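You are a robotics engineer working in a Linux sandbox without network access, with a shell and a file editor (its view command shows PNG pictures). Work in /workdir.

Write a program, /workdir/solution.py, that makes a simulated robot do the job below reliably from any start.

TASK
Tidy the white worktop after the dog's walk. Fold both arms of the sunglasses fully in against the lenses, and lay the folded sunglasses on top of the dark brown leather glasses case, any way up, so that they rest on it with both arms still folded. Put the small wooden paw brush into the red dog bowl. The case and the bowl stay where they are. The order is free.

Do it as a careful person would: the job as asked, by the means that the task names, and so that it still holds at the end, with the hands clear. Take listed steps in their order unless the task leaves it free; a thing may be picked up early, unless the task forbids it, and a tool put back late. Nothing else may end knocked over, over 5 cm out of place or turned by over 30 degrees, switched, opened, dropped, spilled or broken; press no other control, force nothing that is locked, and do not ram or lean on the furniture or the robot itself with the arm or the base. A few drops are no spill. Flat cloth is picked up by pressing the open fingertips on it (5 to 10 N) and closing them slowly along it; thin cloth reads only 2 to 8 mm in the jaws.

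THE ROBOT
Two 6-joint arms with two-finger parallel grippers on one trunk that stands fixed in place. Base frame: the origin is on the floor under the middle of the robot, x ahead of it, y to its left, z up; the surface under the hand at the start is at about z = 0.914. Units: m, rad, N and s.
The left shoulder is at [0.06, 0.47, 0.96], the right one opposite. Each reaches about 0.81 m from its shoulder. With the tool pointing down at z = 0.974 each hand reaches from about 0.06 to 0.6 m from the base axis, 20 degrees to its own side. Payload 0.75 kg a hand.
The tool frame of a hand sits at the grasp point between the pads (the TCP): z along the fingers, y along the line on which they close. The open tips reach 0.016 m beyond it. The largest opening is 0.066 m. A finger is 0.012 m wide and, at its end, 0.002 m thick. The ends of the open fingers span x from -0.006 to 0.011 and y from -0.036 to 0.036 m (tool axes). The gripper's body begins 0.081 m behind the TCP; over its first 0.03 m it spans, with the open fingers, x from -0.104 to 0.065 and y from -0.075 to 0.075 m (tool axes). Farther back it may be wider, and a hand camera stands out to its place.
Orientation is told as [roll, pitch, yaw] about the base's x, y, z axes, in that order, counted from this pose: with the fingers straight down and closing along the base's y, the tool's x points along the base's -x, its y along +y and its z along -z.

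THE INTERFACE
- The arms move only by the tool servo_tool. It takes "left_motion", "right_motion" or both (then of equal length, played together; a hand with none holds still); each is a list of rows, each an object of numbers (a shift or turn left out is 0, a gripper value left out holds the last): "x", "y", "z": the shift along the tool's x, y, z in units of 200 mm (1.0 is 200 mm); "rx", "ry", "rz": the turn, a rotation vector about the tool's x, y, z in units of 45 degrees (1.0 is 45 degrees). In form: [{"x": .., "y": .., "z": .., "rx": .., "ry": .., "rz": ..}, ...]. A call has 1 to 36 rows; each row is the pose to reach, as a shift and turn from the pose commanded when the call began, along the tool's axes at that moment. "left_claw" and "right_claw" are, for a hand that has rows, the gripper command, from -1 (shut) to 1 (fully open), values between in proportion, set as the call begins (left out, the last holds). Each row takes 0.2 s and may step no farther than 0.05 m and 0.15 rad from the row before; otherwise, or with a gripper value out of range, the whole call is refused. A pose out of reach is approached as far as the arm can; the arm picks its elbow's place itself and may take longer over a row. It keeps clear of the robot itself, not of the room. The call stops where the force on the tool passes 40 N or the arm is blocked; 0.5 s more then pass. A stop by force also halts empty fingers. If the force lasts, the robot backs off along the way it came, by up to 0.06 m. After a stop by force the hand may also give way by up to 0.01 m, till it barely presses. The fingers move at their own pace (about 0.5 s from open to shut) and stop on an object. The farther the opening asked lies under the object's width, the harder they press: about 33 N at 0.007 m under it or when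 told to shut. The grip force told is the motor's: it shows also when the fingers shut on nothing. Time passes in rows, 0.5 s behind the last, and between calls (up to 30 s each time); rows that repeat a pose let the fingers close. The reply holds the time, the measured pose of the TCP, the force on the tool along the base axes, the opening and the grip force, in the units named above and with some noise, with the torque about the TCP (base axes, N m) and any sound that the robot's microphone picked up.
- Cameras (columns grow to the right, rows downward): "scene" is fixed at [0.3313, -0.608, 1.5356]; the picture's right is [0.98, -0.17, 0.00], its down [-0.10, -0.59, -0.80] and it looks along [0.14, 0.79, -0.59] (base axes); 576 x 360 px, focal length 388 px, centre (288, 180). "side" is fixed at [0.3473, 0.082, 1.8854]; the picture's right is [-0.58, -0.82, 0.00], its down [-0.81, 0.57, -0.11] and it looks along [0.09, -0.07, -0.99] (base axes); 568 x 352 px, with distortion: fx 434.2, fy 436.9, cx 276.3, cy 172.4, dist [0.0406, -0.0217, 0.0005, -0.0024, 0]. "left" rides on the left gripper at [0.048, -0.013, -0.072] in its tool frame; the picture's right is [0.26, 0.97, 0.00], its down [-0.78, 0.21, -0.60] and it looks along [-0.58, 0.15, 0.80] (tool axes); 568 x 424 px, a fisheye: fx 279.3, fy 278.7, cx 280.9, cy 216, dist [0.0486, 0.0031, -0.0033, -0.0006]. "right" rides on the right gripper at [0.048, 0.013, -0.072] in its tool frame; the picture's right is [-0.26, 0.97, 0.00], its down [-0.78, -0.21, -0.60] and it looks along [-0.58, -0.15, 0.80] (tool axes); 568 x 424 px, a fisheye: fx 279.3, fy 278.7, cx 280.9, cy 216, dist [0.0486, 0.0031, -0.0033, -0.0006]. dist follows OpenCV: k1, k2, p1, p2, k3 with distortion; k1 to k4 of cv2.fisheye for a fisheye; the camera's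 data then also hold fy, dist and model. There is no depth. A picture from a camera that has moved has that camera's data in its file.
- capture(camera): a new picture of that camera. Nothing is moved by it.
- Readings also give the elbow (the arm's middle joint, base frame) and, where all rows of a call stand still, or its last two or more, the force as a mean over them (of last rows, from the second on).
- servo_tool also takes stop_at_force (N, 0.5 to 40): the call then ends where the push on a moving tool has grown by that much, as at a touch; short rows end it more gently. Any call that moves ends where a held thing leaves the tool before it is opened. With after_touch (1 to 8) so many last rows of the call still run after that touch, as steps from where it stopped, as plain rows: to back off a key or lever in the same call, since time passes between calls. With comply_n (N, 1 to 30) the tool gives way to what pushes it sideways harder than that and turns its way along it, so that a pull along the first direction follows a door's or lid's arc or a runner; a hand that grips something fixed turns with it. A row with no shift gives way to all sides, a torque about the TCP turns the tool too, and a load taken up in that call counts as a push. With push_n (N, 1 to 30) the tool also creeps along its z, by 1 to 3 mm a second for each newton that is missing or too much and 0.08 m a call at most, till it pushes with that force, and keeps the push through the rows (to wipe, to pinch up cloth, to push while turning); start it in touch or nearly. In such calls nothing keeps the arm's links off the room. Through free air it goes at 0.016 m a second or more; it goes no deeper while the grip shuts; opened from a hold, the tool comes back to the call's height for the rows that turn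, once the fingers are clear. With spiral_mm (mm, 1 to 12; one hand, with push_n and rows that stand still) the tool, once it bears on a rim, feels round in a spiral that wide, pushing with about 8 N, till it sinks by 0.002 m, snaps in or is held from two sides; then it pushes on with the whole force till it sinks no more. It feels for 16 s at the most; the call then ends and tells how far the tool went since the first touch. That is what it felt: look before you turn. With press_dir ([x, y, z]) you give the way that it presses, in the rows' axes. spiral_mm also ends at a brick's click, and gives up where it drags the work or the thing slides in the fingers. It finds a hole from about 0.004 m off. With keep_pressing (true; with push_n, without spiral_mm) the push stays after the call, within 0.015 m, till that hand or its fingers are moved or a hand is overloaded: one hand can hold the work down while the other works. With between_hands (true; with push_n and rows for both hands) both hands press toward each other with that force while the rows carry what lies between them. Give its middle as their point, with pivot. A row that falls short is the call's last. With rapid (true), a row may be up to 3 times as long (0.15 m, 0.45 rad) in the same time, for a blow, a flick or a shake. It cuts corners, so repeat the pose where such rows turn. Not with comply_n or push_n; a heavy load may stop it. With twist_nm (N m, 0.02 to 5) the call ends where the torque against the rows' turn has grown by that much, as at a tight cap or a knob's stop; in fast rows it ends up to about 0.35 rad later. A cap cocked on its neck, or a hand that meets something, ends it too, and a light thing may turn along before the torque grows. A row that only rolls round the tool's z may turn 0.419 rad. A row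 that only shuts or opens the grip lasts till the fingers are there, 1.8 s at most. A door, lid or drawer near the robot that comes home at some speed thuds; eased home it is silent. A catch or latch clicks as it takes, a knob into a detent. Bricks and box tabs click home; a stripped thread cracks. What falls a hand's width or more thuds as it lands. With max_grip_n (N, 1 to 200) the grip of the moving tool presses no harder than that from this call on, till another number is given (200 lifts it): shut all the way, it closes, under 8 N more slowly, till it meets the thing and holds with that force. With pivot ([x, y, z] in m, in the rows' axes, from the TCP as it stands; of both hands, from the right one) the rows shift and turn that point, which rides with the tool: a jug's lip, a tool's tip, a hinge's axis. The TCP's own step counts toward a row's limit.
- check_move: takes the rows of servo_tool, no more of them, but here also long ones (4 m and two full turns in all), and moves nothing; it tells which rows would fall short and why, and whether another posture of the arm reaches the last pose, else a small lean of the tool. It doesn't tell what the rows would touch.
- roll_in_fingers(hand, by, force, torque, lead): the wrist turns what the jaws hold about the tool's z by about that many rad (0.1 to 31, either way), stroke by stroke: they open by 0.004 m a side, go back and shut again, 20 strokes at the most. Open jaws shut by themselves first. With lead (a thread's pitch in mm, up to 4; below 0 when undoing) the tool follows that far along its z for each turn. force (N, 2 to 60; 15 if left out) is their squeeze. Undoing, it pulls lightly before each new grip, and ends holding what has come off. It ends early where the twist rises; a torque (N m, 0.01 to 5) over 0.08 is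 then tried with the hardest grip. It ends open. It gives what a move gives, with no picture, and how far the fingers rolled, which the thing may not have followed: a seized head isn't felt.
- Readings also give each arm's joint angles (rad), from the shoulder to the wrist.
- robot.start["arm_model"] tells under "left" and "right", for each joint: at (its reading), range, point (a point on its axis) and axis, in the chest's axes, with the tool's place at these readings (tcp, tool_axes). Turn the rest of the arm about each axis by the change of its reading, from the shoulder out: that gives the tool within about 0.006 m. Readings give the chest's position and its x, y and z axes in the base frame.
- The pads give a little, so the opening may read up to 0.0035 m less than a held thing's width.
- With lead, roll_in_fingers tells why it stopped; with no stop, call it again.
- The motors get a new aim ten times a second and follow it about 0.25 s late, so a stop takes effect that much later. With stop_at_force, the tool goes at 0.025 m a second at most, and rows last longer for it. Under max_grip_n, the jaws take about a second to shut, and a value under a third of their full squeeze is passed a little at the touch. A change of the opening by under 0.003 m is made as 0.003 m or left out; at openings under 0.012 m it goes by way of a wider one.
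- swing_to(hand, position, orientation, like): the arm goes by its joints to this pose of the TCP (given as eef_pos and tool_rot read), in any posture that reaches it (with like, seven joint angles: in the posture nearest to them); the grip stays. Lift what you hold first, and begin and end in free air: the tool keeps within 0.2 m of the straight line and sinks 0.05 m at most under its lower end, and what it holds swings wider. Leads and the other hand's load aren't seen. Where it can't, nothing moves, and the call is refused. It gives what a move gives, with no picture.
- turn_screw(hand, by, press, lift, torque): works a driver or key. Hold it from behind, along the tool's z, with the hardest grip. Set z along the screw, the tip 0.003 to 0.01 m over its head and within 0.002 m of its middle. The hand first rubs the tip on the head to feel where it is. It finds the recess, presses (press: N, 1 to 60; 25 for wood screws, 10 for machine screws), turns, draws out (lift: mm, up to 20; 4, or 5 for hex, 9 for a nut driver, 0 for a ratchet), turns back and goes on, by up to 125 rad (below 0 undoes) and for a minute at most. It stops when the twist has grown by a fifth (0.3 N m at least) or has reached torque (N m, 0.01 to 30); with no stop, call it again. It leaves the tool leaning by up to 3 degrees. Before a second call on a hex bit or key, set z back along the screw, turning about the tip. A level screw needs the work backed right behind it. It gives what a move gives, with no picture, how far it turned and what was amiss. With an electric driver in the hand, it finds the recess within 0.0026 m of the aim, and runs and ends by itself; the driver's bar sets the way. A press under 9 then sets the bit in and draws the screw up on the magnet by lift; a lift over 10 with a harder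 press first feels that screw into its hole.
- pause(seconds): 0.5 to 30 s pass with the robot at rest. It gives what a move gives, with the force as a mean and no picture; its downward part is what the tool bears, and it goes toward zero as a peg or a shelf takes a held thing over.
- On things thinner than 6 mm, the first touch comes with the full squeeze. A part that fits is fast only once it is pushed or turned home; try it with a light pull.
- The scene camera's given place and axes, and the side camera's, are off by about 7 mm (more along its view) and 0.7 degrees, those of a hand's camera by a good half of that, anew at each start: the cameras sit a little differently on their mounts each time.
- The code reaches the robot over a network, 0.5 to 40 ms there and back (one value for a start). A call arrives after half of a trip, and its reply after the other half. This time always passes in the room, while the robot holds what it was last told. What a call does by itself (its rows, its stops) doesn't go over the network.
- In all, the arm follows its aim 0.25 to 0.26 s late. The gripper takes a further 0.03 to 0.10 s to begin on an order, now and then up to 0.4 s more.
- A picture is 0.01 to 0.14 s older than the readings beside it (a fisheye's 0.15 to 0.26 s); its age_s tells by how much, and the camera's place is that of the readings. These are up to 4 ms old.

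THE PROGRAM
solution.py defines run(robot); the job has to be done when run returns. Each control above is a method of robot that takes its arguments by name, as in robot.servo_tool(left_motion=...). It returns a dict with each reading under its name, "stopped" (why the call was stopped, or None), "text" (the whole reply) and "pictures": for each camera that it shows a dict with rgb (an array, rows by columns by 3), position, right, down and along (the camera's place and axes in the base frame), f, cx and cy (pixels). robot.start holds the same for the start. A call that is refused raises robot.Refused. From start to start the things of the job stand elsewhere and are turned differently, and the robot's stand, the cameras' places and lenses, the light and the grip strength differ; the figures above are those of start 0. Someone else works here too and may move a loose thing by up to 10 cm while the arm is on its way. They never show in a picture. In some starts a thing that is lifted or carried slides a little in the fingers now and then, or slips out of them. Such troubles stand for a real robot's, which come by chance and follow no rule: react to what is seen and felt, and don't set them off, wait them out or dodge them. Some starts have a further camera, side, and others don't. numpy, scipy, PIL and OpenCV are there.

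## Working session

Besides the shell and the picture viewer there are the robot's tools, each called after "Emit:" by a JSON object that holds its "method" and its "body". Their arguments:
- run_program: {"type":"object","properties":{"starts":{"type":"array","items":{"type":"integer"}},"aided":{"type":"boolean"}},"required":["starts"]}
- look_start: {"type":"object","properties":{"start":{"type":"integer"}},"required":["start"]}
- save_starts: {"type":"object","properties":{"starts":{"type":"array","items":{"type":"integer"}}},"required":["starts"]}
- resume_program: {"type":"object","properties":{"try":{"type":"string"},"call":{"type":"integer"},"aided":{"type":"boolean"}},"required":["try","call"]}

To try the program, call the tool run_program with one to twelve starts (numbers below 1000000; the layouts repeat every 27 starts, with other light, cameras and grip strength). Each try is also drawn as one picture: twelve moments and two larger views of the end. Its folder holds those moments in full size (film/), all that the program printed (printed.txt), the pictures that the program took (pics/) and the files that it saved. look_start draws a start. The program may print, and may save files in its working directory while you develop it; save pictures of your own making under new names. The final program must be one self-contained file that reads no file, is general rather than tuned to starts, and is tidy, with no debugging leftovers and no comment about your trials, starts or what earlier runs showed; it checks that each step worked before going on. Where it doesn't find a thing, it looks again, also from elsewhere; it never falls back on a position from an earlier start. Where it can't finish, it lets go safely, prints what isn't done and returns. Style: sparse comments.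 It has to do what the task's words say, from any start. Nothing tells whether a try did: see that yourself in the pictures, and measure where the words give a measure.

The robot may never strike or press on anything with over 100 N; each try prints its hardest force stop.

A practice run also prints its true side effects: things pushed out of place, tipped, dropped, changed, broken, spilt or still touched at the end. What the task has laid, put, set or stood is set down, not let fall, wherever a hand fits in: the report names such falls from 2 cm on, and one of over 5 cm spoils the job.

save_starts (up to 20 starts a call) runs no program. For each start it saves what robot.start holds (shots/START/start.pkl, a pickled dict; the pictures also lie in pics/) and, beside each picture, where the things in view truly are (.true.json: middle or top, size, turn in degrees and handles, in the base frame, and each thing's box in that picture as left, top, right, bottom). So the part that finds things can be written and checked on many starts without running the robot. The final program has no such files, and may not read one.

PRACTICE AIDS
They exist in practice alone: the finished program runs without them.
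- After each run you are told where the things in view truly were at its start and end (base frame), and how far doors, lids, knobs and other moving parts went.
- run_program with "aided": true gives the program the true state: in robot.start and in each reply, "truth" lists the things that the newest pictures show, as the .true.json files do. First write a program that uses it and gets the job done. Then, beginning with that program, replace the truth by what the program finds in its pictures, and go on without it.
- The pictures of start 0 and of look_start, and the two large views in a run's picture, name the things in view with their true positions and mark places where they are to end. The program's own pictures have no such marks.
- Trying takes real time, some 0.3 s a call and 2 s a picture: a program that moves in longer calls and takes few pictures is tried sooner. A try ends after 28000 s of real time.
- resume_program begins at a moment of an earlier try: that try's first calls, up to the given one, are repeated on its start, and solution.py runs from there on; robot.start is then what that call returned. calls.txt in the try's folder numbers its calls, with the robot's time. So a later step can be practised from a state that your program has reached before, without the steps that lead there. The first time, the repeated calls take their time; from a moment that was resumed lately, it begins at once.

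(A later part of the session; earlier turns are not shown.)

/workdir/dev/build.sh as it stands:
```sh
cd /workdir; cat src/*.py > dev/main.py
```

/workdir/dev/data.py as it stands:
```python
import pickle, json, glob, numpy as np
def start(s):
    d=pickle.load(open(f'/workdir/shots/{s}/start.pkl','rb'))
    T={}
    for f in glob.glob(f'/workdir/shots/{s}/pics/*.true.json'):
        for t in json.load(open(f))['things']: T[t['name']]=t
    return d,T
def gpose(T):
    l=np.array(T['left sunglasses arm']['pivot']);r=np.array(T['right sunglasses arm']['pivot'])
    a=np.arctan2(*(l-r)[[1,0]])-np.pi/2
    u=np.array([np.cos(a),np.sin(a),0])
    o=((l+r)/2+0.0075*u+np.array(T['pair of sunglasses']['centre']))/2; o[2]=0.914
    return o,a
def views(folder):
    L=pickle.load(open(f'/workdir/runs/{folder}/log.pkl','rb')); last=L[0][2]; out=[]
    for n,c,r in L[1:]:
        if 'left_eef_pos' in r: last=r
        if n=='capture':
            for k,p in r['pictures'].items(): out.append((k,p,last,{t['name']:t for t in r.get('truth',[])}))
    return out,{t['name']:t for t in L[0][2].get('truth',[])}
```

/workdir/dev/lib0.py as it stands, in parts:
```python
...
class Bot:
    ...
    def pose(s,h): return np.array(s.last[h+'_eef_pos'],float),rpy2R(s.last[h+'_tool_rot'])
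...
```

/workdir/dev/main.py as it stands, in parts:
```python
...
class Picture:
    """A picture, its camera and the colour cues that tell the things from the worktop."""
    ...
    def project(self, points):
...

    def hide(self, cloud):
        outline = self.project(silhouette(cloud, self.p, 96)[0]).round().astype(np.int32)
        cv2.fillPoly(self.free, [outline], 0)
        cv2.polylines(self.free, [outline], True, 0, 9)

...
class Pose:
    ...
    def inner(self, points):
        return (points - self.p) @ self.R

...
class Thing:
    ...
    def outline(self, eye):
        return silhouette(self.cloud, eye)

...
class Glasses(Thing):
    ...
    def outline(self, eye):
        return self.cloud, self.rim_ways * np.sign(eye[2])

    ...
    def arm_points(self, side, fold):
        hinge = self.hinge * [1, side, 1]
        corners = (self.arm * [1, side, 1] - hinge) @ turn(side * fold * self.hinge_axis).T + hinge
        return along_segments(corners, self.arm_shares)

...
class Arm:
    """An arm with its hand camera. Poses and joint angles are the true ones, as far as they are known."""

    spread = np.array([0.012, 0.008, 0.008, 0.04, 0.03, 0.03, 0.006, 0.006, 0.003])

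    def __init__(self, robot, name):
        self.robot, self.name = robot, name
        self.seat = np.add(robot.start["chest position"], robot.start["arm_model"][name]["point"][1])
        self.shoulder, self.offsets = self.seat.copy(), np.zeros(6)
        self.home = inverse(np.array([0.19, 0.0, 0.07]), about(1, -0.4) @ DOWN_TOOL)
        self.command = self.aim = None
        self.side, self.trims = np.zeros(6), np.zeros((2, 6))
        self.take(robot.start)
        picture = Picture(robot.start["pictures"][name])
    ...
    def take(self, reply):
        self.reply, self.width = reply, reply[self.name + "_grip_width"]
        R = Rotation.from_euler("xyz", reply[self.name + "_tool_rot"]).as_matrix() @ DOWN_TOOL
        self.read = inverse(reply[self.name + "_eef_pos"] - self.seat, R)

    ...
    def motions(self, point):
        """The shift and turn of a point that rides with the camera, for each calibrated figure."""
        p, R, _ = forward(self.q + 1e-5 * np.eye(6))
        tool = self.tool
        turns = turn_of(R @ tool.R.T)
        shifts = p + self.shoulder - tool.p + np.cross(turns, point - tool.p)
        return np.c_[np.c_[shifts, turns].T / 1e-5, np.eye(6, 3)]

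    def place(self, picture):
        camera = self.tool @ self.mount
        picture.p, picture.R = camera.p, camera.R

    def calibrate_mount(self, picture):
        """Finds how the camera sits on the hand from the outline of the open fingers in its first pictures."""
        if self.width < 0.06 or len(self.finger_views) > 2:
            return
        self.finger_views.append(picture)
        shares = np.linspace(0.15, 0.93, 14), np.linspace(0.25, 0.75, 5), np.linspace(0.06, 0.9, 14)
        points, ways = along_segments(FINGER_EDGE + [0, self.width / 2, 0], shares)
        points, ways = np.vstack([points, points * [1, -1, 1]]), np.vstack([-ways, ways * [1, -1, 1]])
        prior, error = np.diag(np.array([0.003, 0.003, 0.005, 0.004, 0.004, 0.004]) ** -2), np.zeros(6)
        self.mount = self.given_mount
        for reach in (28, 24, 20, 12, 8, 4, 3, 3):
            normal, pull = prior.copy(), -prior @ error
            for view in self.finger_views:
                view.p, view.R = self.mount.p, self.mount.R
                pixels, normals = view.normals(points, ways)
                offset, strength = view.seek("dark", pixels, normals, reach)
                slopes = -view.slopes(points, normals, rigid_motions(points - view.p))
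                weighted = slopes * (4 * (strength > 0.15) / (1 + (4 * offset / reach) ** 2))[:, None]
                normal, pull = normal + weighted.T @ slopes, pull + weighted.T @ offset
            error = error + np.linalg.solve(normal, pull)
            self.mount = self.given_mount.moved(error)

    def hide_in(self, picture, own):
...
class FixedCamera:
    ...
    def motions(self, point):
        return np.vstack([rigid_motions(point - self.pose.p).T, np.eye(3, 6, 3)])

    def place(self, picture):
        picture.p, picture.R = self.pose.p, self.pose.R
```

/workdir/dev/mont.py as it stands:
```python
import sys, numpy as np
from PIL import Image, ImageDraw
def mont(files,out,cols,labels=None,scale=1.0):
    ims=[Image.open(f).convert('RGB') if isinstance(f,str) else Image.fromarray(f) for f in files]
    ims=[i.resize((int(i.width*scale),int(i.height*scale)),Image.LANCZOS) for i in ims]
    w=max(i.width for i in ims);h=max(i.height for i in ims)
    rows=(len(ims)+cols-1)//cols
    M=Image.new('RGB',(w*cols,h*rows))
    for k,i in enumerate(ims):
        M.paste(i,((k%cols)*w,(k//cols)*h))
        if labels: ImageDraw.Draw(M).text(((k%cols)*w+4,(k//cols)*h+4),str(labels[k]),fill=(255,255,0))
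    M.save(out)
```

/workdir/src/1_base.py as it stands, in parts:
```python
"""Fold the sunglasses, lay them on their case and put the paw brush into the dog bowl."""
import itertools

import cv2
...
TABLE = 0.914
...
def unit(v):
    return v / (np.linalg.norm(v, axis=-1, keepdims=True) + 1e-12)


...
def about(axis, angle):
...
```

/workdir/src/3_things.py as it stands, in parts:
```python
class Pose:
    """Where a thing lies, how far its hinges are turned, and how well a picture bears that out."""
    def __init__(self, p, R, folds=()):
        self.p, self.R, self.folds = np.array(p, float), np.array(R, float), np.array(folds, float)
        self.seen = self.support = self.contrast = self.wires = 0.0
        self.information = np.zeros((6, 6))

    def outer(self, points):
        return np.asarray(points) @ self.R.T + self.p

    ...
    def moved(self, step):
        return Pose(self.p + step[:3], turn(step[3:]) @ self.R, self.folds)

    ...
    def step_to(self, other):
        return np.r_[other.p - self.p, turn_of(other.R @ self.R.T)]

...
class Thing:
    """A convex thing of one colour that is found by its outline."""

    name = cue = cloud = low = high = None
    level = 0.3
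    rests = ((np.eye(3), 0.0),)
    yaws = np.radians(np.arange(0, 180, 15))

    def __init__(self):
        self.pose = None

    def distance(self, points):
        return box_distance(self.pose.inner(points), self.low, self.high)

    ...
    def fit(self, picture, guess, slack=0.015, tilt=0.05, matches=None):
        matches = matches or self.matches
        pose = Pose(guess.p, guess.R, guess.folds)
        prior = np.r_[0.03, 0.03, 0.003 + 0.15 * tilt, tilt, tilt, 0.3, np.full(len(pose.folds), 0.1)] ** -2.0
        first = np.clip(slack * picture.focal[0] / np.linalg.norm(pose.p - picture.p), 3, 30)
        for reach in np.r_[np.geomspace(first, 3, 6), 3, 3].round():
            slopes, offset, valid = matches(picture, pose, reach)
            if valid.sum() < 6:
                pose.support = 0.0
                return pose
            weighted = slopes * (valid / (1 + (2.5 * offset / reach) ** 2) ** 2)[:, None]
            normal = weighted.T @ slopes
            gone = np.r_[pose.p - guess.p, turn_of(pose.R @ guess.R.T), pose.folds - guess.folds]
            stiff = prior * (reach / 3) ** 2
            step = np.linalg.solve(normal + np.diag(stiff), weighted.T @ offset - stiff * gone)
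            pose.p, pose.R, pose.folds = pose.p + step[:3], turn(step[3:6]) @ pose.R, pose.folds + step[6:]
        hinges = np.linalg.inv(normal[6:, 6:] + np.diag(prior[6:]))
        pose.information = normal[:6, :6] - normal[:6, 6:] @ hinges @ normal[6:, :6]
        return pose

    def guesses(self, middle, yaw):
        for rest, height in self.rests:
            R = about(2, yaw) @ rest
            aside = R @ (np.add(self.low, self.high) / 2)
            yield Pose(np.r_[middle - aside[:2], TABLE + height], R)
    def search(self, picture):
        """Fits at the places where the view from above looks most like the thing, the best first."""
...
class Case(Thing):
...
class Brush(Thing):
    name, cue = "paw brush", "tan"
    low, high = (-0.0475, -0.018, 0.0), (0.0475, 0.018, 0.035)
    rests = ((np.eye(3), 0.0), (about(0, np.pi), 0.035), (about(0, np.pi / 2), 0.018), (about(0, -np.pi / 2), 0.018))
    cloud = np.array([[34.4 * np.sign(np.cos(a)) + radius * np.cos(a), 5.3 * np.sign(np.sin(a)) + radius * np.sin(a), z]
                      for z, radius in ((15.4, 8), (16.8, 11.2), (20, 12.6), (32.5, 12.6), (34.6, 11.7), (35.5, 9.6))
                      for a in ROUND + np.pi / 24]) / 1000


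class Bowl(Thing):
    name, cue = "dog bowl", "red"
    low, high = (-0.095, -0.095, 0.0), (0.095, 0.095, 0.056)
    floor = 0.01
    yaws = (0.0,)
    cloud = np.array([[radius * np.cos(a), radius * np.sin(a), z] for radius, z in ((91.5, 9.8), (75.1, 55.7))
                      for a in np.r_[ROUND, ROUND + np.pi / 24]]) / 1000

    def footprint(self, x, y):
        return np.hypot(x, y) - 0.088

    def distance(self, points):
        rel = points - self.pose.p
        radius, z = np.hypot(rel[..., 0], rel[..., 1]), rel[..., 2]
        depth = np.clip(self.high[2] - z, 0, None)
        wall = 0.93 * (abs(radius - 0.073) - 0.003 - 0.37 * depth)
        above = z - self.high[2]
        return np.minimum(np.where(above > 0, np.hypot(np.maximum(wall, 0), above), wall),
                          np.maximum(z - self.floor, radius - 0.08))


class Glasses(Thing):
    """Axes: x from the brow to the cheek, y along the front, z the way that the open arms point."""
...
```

```bash
cd /workdir && sed -i 's/len(self.finger_views) > 2/len(self.finger_views) > 4/' src/4_arm.py && cat > src/5_world.py <<'E'


FLAT = np.array([0.05, 0.05, 0.0007, 0.01, 0.01, 0.5])
ASKEW = np.array([0.05, 0.05, 0.02, 0.3, 0.3, 0.5])
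GATE = 30.0


class World:
    """A Kalman filter over the things' poses and the errors of the arms and cameras, and a map of the clutter."""

    def __init__(self, robot):
        self.robot = robot
        self.arms = [Arm(robot, name) for name in ("right", "left")]
        self.cameras = [FixedCamera(name, data) for name, data in robot.start["pictures"].items()
                        if name not in ("right", "left")]
        self.things = self.bowl, self.glasses, self.case, self.brush = Bowl(), Glasses(), Case(), Brush()
        parts = [*self.arms, *self.cameras, *self.things]
        spreads = [getattr(part, "spread", FLAT) for part in parts]
        ends = np.cumsum([len(spread) for spread in spreads])
        self.span = {part: slice(end - len(spread), end) for part, spread, end in zip(parts, spreads, ends)}
        self.covariance = np.diag(np.concatenate(spreads) ** 2)
        self.clutter = Clutter()

    def without_memory_of(self, thing, spread):
        covariance, span = self.covariance.copy(), self.span[thing]
        covariance[span] = covariance[:, span] = 0
        covariance[span, span] = np.diag(np.square(spread))
        return covariance

    def suppose(self, thing, pose, spread):
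        thing.pose, self.covariance = pose, self.without_memory_of(thing, spread)

    def loosen(self, part, spread):
        self.covariance[self.span[part], self.span[part]] += np.diag(np.square(spread))

    def slopes(self, eye, thing, point):
        slopes = np.zeros((6, len(self.covariance)))
        slopes[:, self.span[thing]], slopes[:, self.span[eye]] = np.eye(6), -eye.motions(point)
        return slopes

    def absorb(self, eye, thing, fit, expected, covariance):
        """Takes the fit in, unless it is at odds with what was expected."""
        slopes, surprise = self.slopes(eye, thing, fit.p), expected.step_to(fit)
        weight = np.linalg.inv(slopes @ covariance @ slopes.T + fit.noise)
        self.chi = surprise @ weight @ surprise
        if self.chi > GATE:
            return False
        gain = covariance @ slopes.T @ weight
        thing.pose, thing.sighting = Pose(expected.p, expected.R, fit.folds), fit
        self.covariance = covariance - gain @ slopes @ covariance
        self.covariance = (self.covariance + self.covariance.T) / 2
        for part, span in self.span.items():
            part.nudge(gain[span] @ surprise)
        return True

    def observe(self, eye, picture, thing):
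        """Follows the thing where it was, or else looks for it all over the picture."""
        known = thing.pose
        if known is not None:
            slopes = self.slopes(eye, thing, known.p)
            doubt = np.sqrt(np.diag(slopes @ self.covariance @ slopes.T))
            slack, tilt = 0.004 + 2.5 * doubt[:3].max(), max(0.05, doubt[3:5].max())
            fit = thing.fit(picture, known, slack, tilt)
            if fit.seen < 0.4 and not thing.missed:
                return False
            if fit.good:
                twin = thing.fit(picture, fit @ Pose(np.zeros(3), about(2, np.pi), fit.folds[::-1]), 0.005, tilt)
                if twin.score < fit.score + 0.15 and self.absorb(eye, thing, fit, known, self.covariance):
                    thing.missed = False
                    return True
            thing.missed = True
        found = [fit for fit in thing.search(picture)
                 if known is None or np.linalg.norm(fit.p - known.p) < thing.leeway]
        for spread, fit in itertools.product((FLAT, ASKEW), found):
            if fit.score > found[0].score - 0.25 and self.absorb(
                    eye, thing, fit, thing.at_rest(fit), self.without_memory_of(thing, spread)):
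                thing.missed = False
                self.fresh = spread
                return True
        return False

    def take_picture(self, eye):
        picture = Picture(self.robot.capture(camera=eye.name)["pictures"][eye.name])
        if eye in self.arms:
            self.loosen(eye, eye.drift)
            eye.calibrate_mount(copy.deepcopy(picture))
        eye.place(picture)
        for arm in self.arms:
            arm.hide_in(picture, arm is eye)
        return picture

    def look(self, eye, things=None):
        """Takes a picture and returns the things that it bears out."""
        picture, seen = self.take_picture(eye), []
        for thing in things or self.things:
            if self.observe(eye, picture, thing):
                seen.append(thing)
                eye.place(picture)
        return seen


class Clutter:
    pass
E
python - <<'E'
p='/workdir/src/1_base.py'; s=open(p).read()
s=s.replace("import itertools\n","import copy\nimport itertools\n")
open(p,'w').write(s)
p='/workdir/src/4_arm.py'; s=open(p).read()
s=s.replace('''0.006, 0.006, 0.003])
''','''0.006, 0.006, 0.003])
    drift = np.array([0, 0, 0, 0.002, 0.002, 0.002, 0.0005, 0.0005, 0.0005])
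''')
open(p,'w').write(s)
p='/workdir/src/2_picture.py'; s=open(p).read()
s=s.replace('''    def hide(self, cloud):
''','''    def hide(self, cloud):
        if (unit(cloud - self.p) @ self.R[:, 2]).max() < 0.4:
            return
''')
open(p,'w').write(s)
p='/workdir/src/3_things.py'; s=open(p).read()
s=s.replace("        self.information = np.zeros((6, 6))\n","        self.noise = None\n")
s=s.replace('''        self.pose = None

''','''        self.pose = self.sighting = None
        self.missed = False
        self.leeway = 0.15

    def nudge(self, step):
        if self.pose is not None:
            self.pose = self.pose.moved(step)

    def at_rest(self, pose):
        """The nearest pose in which the thing lies flat on the worktop."""
        rest, height = max(self.rests, key=lambda rest: rest[0][2] @ pose.R[2])
        return Pose(np.r_[pose.p[:2], TABLE + height], about(2, Pose(pose.p, pose.R @ rest.T).yaw) @ rest, pose.folds)

''')
s=s.replace('''        pose.information = normal[:6, :6] - normal[:6, 6:] @ hinges @ normal[6:, :6]
''','''        information = normal[:6, :6] - normal[:6, 6:] @ hinges @ normal[6:, :6]
        sight = np.r_[pose.p - picture.p, 0, 0, 0]
        pixel = np.linalg.norm(sight) / picture.focal[0]
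        pose.noise = (np.linalg.inv(information + 0.1 * np.diag(prior[:6]))
                      + np.outer(sight, sight) * (0.005 + 0.5 * pixel / self.size) ** 2
                      + np.diag(np.r_[np.full(3, 0.0004 + 0.4 * pixel), 0.015, 0.015, self.yaw_noise] ** 2))
''')
s=s.replace('''    level = 0.3
''','''    level, size, yaw_noise = 0.3, 0.08, 0.005
''')
s=s.replace('''    name, cue = "paw brush", "tan"
''','''    name, cue, size = "paw brush", "tan", 0.04
''')
s=s.replace('''    name, cue = "dog bowl", "red"
''','''    name, cue, yaw_noise = "dog bowl", "red", 10.0
''')
open(p,'w').write(s)
E
sh dev/build.sh
cat > dev/t_world.py <<'E'
import sys,time,pickle;sys.path.insert(0,'dev')
from main import *
from data import *
class R:
    def capture(s,camera): return {'pictures':{camera:s.pic}}
N=['dog food bowl','pair of sunglasses','leather glasses case','paw brush']
CH={}
for s in map(int,sys.argv[1:]):
    L=pickle.load(open(f'runs/007_start{s}/log.pkl','rb'));r=R();r.start=L[0][2]
    V,T=views(f'007_start{s}');w=World(r);t0=time.time()
    for i,(k,p,l,_) in enumerate(V):
        for a in w.arms: a.take(l)
        eye=[e for e in w.arms+w.cameras if e.name==k][0];r.pic=p
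        pic=w.take_picture(eye);o=[]
        for t in w.things:
            w.fresh=None;m=t.missed
            ok=w.observe(eye,pic,t);eye.place(pic)
            if ok: CH.setdefault(t.name,[]).append(w.chi)
            if w.fresh is not None and ok: o.append((t.name,'FLAT' if w.fresh is FLAT else 'ASKEW',t.pose.p.round(3),t.pose.R[2].round(2)))
            elif t.missed and not m: o.append((t.name,'missed'))
            if ok and t is w.glasses and abs(t.pose.folds).max()>.1: o.append(('folds',np.degrees(t.pose.folds).round(),t.sighting.arms_seen.round(2)))
        if o: print(s,i,k,*o)
    print('time',time.time()-t0,[((t.pose.p-T[n]['centre'])[:2]*1e3).round() for t,n in zip(w.things,N)])
    for a in w.arms: print(a.name,(a.offsets*1e3).round(),((a.shoulder-a.seat)*1e3).round(1))
for k,c in CH.items(): print(k,len(c),np.percentile(c,[50,90,99]).round(1))
E
python dev/t_world.py 0 5 8
```

```text
0 0 scene ('sunglasses', 'FLAT', array([ 0.513, -0.171,  0.914]), array([ 0., -0.,  1.])) ('paw brush', 'FLAT', array([0.609, 0.007, 0.932]), array([-0.,  1., -0.]))
0 1 side ('dog bowl', 'FLAT', array([0.545, 0.184, 0.914]), array([0., 0., 1.])) ('glasses case', 'FLAT', array([ 0.422, -0.014,  0.914]), array([ 0., -0.,  1.])) ('paw brush', 'FLAT', array([ 0.627, -0.005,  0.914]), array([0., 0., 1.]))
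0 2 right ('glasses case', 'FLAT', array([ 0.425, -0.027,  0.914]), array([-0.  , -0.01,  1.  ]))
0 5 right ('glasses case', 'missed')
0 7 right ('glasses case', 'FLAT', array([ 0.421, -0.013,  0.914]), array([-0.,  0.,  1.]))
0 9 right ('glasses case', 'missed')
0 13 right ('glasses case', 'missed')
0 24 right ('glasses case', 'missed')
0 32 left ('dog bowl', 'FLAT', array([0.544, 0.193, 0.914]), array([0., 0., 1.]))
0 34 left ('folds', array([ 0., 77.]), array([0.66, 0.2 ]))
0 40 left ('dog bowl', 'missed')
0 41 left ('glasses case', 'missed')
0 46 left ('dog bowl', 'missed') ('folds', array([ 0., 70.]), array([0.54, 0.2 ]))
time 11.372089147567749 [array([-3.,  2.]), array([1., 2.]), array([-0.,  1.]), array([0., 2.])]
right [ 2. -7.  1. 11. -6. 11.] [ 0.6 -1.6 -0.4]
left [-9.  6. -6. 47. 21. -7.] [-1.  -1.5  2. ]
5 0 scene ('sunglasses', 'FLAT', array([ 0.445, -0.198,  0.914]), array([ 0., -0.,  1.])) ('glasses case', 'FLAT', array([ 0.413, -0.062,  0.914]), array([-0.,  0.,  1.])) ('paw brush', 'FLAT', array([ 0.554, -0.064,  0.914]), array([0., 0., 1.]))
5 1 side ('dog bowl', 'FLAT', array([0.472, 0.183, 0.914]), array([-0., -0.,  1.]))
5 3 right ('glasses case', 'FLAT', array([ 0.41 , -0.064,  0.914]), array([ 0., -0.,  1.]))
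5 4 right ('glasses case', 'missed')
5 5 right ('glasses case', 'FLAT', array([ 0.419, -0.077,  0.915]), array([0.01, 0.  , 1.  ]))
5 6 right ('glasses case', 'missed')
5 8 right ('glasses case', 'FLAT', array([ 0.411, -0.065,  0.914]), array([ 0., -0.,  1.]))
5 15 right ('glasses case', 'missed')
5 18 right ('glasses case', 'missed')
5 24 right ('glasses case', 'ASKEW', array([ 0.402, -0.104,  0.927]), array([-0.01, -0.03,  1.  ]))
5 25 right ('glasses case', 'missed')
5 26 right ('glasses case', 'FLAT', array([ 0.408, -0.064,  0.914]), array([-0.,  0.,  1.]))
5 31 left ('dog bowl', 'missed')
5 35 left ('dog bowl', 'FLAT', array([0.48 , 0.182, 0.914]), array([-0.,  0.,  1.]))
5 38 left ('folds', array([ 2., 62.]), array([0.33, 0.66]))
5 39 left ('sunglasses', 'missed')
5 40 left ('folds', array([-0., 68.]), array([0.62, 0.25]))
5 41 left ('glasses case', 'missed')
5 44 left ('folds', array([86.,  1.]), array([0.54, 0.12]))
5 45 left ('folds', array([ 0., 72.]), array([0.33, 0.33])) ('glasses case', 'FLAT', array([ 0.407, -0.055,  0.914]), array([0.  , 0.02, 1.  ]))
5 46 left ('dog bowl', 'missed') ('folds', array([ 1., 73.]), array([0.91, 0.33]))
5 47 left ('folds', array([-0., 73.]), array([0.58, 0.  ]))
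5 49 left ('glasses case', 'missed')
5 51 left ('glasses case', 'FLAT', array([ 0.407, -0.045,  0.914]), array([0.  , 0.02, 1.  ]))
time 10.991344928741455 [array([-1., -1.]), array([-1., -2.]), array([ 1., 16.]), array([-2., -2.])]
right [ 11.  -3.   4. -29. -30.  23.] [-5.3 -1.3  0.8]
left [  5.  -1.   7. -30.  10.   5.] [4.7 1.3 2.7]
8 0 scene ('dog bowl', 'FLAT', array([0.488, 0.099, 0.914]), array([-0.,  0.,  1.])) ('sunglasses', 'FLAT', array([ 0.417, -0.212,  0.914]), array([-0.,  0.,  1.]))
8 1 side ('glasses case', 'FLAT', array([ 0.302, -0.055,  0.914]), array([-0.,  0.,  1.])) ('paw brush', 'FLAT', array([ 0.497, -0.093,  0.914]), array([0., 0., 1.]))
8 2 right ('dog bowl', 'missed')
8 5 right ('glasses case', 'missed')
8 12 right ('glasses case', 'missed')
8 34 left ('glasses case', 'missed')
8 49 left ('folds', array([-0., 83.]), array([0.91, 0.29]))
8 50 left ('folds', array([ 1., 83.]), array([0.29, 0.  ]))
8 51 left ('folds', array([ 7., 81.]), array([0.91, 0.49]))
time 9.531875848770142 [array([1., 6.]), array([4., 6.]), array([2., 5.]), array([2., 7.])]
right [ -9.  -3.  -1.  43. -44.  -7.] [-6.   0.6  0.2]
left [  7.  -1.  -5.   0.  40. -29.] [5.1 4.4 1.8]
sunglasses 130 [1.1 3.4 9.7]
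paw brush 112 [0.9 2.7 5. ]
dog bowl 68 [0.7 1.9 6.4]
glasses case 90 [ 0.7  8.5 22. ]
```

```bash
cd /workdir && cat > dev/draw.py <<'E'
import numpy as np, cv2
def draw(pic,items,shade=True):
    im=pic.rgb.copy()
    if shade: im[pic.free<.5]=(im[pic.free<.5]*0.7+[0,0,50]).astype(np.uint8)
    for t,pose,col in items:
        if pose is None: continue
        P=[t.outline(pose.inner(pic.p))[0]]
        if len(pose.folds): P+=[t.arm_points(s,f)[0] for s,f in zip(t.sides,pose.folds)]
        for p in pic.project(pose.outer(np.vstack(P))): cv2.circle(im,(int(round(p[0])),int(round(p[1]))),1,col,-1)
    return im
E
cat > dev/t_show.py <<'E'
import sys,time,pickle;sys.path.insert(0,'dev')
from main import *
from data import *
from draw import draw
from mont import mont
class R:
    def capture(s,camera): return {'pictures':{camera:s.pic}}
ims=[];lab=[]
for arg in sys.argv[1:]:
    s,idx=arg.split(':');idx=list(map(int,idx.split(',')))
    L=pickle.load(open(f'runs/007_start{s}/log.pkl','rb'));r=R();r.start=L[0][2]
    V,T=views(f'007_start{s}');w=World(r)
    for i,(k,p,l,_) in enumerate(V[:max(idx)+1]):
        for a in w.arms: a.take(l)
        eye=[e for e in w.arms+w.cameras if e.name==k][0];r.pic=p
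        pic=w.take_picture(eye);before=[(t,t.pose,(255,0,255)) for t in w.things]
        if i in idx:
            for t in w.things:
                if t.pose is not None:
                    f=t.fit(pic,t.pose);print(s,i,t.name,np.round([f.seen,f.support,f.contrast,f.wires],2),f.good)
        for t in w.things: w.observe(eye,pic,t);eye.place(pic)
        if i in idx: ims.append(draw(pic,before+[(t,t.pose,(0,255,0)) for t in w.things]));lab.append(f'{s}:{i}')
mont(ims,'dev/a.png',3,lab)
E
python dev/t_show.py 0:2,32,40 5:3,5,24,38,51 8:51 | grep -v "0. 0. 0. 0."
```

```text
0 2 dog bowl [0.44 1.   1.   0.  ] True
0 2 sunglasses [1.   0.88 0.98 0.58] True
0 2 glasses case [0.73 0.74 0.57 0.  ] True
0 2 paw brush [1. 1. 1. 0.] True
0 32 dog bowl [0.52 0.76 0.72 0.  ] False
0 32 sunglasses [0.75 0.92 0.94 0.21] True
0 32 glasses case [0.29 1.   1.   0.  ] False
0 32 paw brush [0.92 1.   1.   0.  ] True
0 40 dog bowl [0.46 0.73 0.68 0.  ] False
0 40 sunglasses [1.   0.96 0.96 0.37] True
0 40 glasses case [0.35 1.   0.94 0.  ] False
0 40 paw brush [0.83 1.   1.   0.  ] True
5 3 dog bowl [0.23 1.   0.82 0.  ] False
5 3 sunglasses [1.   0.88 0.94 0.7 ] True
5 3 glasses case [0.58 0.75 0.61 0.  ] False
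5 3 paw brush [1. 1. 1. 0.] True
5 5 dog bowl [0.15 0.   0.   0.  ] False
5 5 sunglasses [1.   0.9  1.   0.25] True
5 5 glasses case [0.92 0.57 0.7  0.  ] False
5 5 paw brush [1.   0.92 0.83 0.  ] True
5 24 sunglasses [1.   0.9  1.   0.39] True
5 24 glasses case [0.85 0.76 0.51 0.  ] False
5 24 paw brush [1.   1.   0.96 0.  ] True
5 38 dog bowl [0.31 0.87 0.53 0.  ] False
5 38 sunglasses [1.   0.96 0.98 0.5 ] True
5 38 glasses case [1.   0.98 0.79 0.  ] True
5 38 paw brush [0.83 1.   1.   0.  ] True
5 51 dog bowl [0.85 0.85 0.85 0.  ] True
5 51 sunglasses [0.27 0.85 0.77 0.  ] False
5 51 glasses case [0.56 0.89 0.89 0.  ] True
8 51 dog bowl [0.83 0.95 0.92 0.  ] True
8 51 sunglasses [1.   0.96 0.98 0.7 ] True
8 51 paw brush [1. 1. 1. 0.] True
```

View /workdir/dev/a.png

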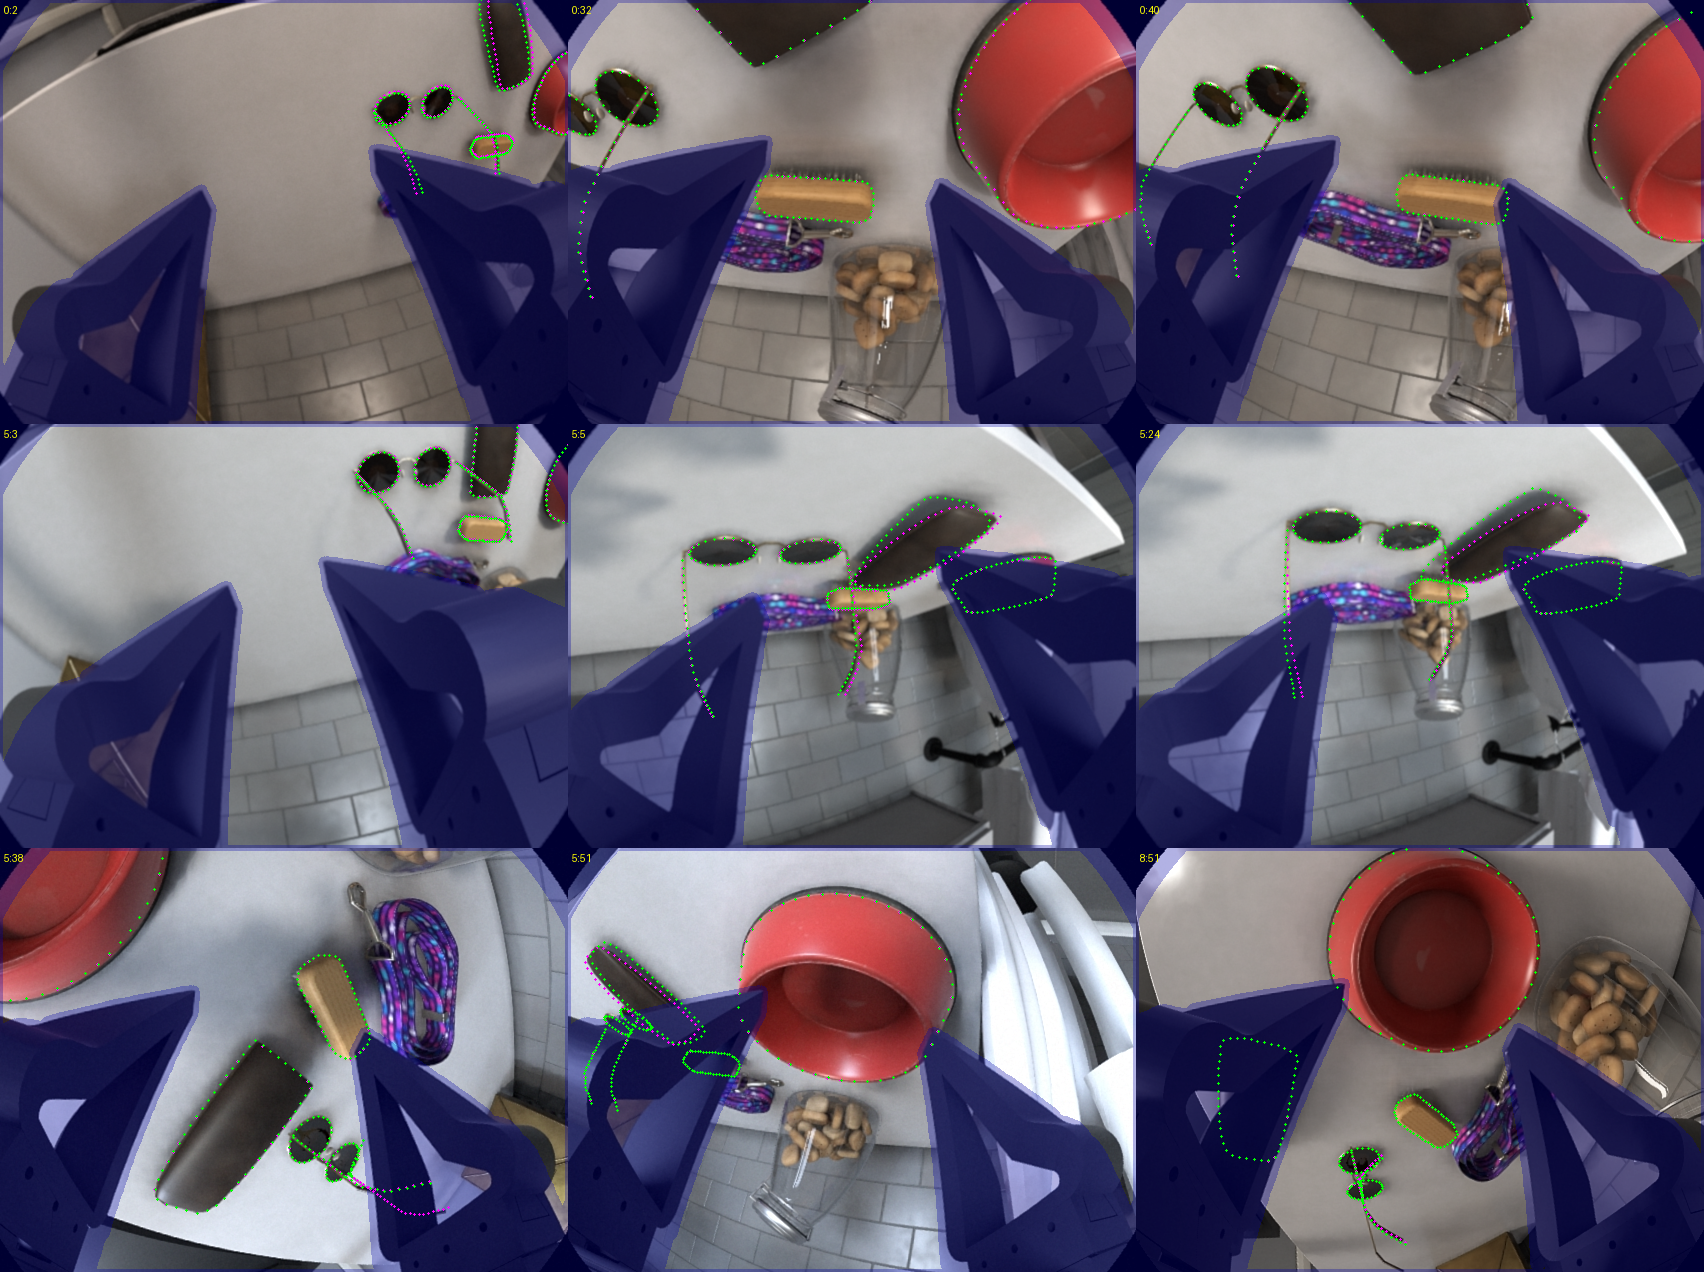

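```bash
cd /workdir && cat > dev/t_cue.py <<'E'
import sys,time,pickle;sys.path.insert(0,'dev')
from main import *
from data import *
from mont import mont
ims=[]
for s,idx in((0,(2,5,9)),(5,(3,5,15)),(8,(5,12)),(10,(8,29)),(19,(8,)),(24,(8,))):
    V,T=views(f'007_start{s}')
    for i in idx:
        pic=Picture(V[i][1]);u,v=pic.project(np.array(T['leather glasses case']['centre'])).astype(int);u=np.clip(u,110,458);v=np.clip(v,100,324)
        rgb=cv2.GaussianBlur(pic.rgb.astype(np.float32),(0,0),.7)
        m=(abs(pic.cues['light']-1)<.05)&(pic.cues['colour']<.03);white=np.median(rgb[m],0);r,g,b=cv2.split(rgb/white);l=(r+g+b)/3
        c=-0.4*np.log(np.clip(b,0.05,0.9)/0.9)
        br=cv2.GaussianBlur((r-b)/(l+.1),(0,0),.8)
        cut=lambda a:a[v-100:v+100,u-110:u+110]
        G=lambda a:np.dstack([np.clip(cut(a)*255,0,255).astype(np.uint8)]*3)
        ims+=[cut(pic.rgb),G(pic.cues['dark']),G(c),G(.5+1.5*br)]
mont(ims,'dev/a.png',8)
E
python dev/t_cue.py
```

```text
(no output)
```

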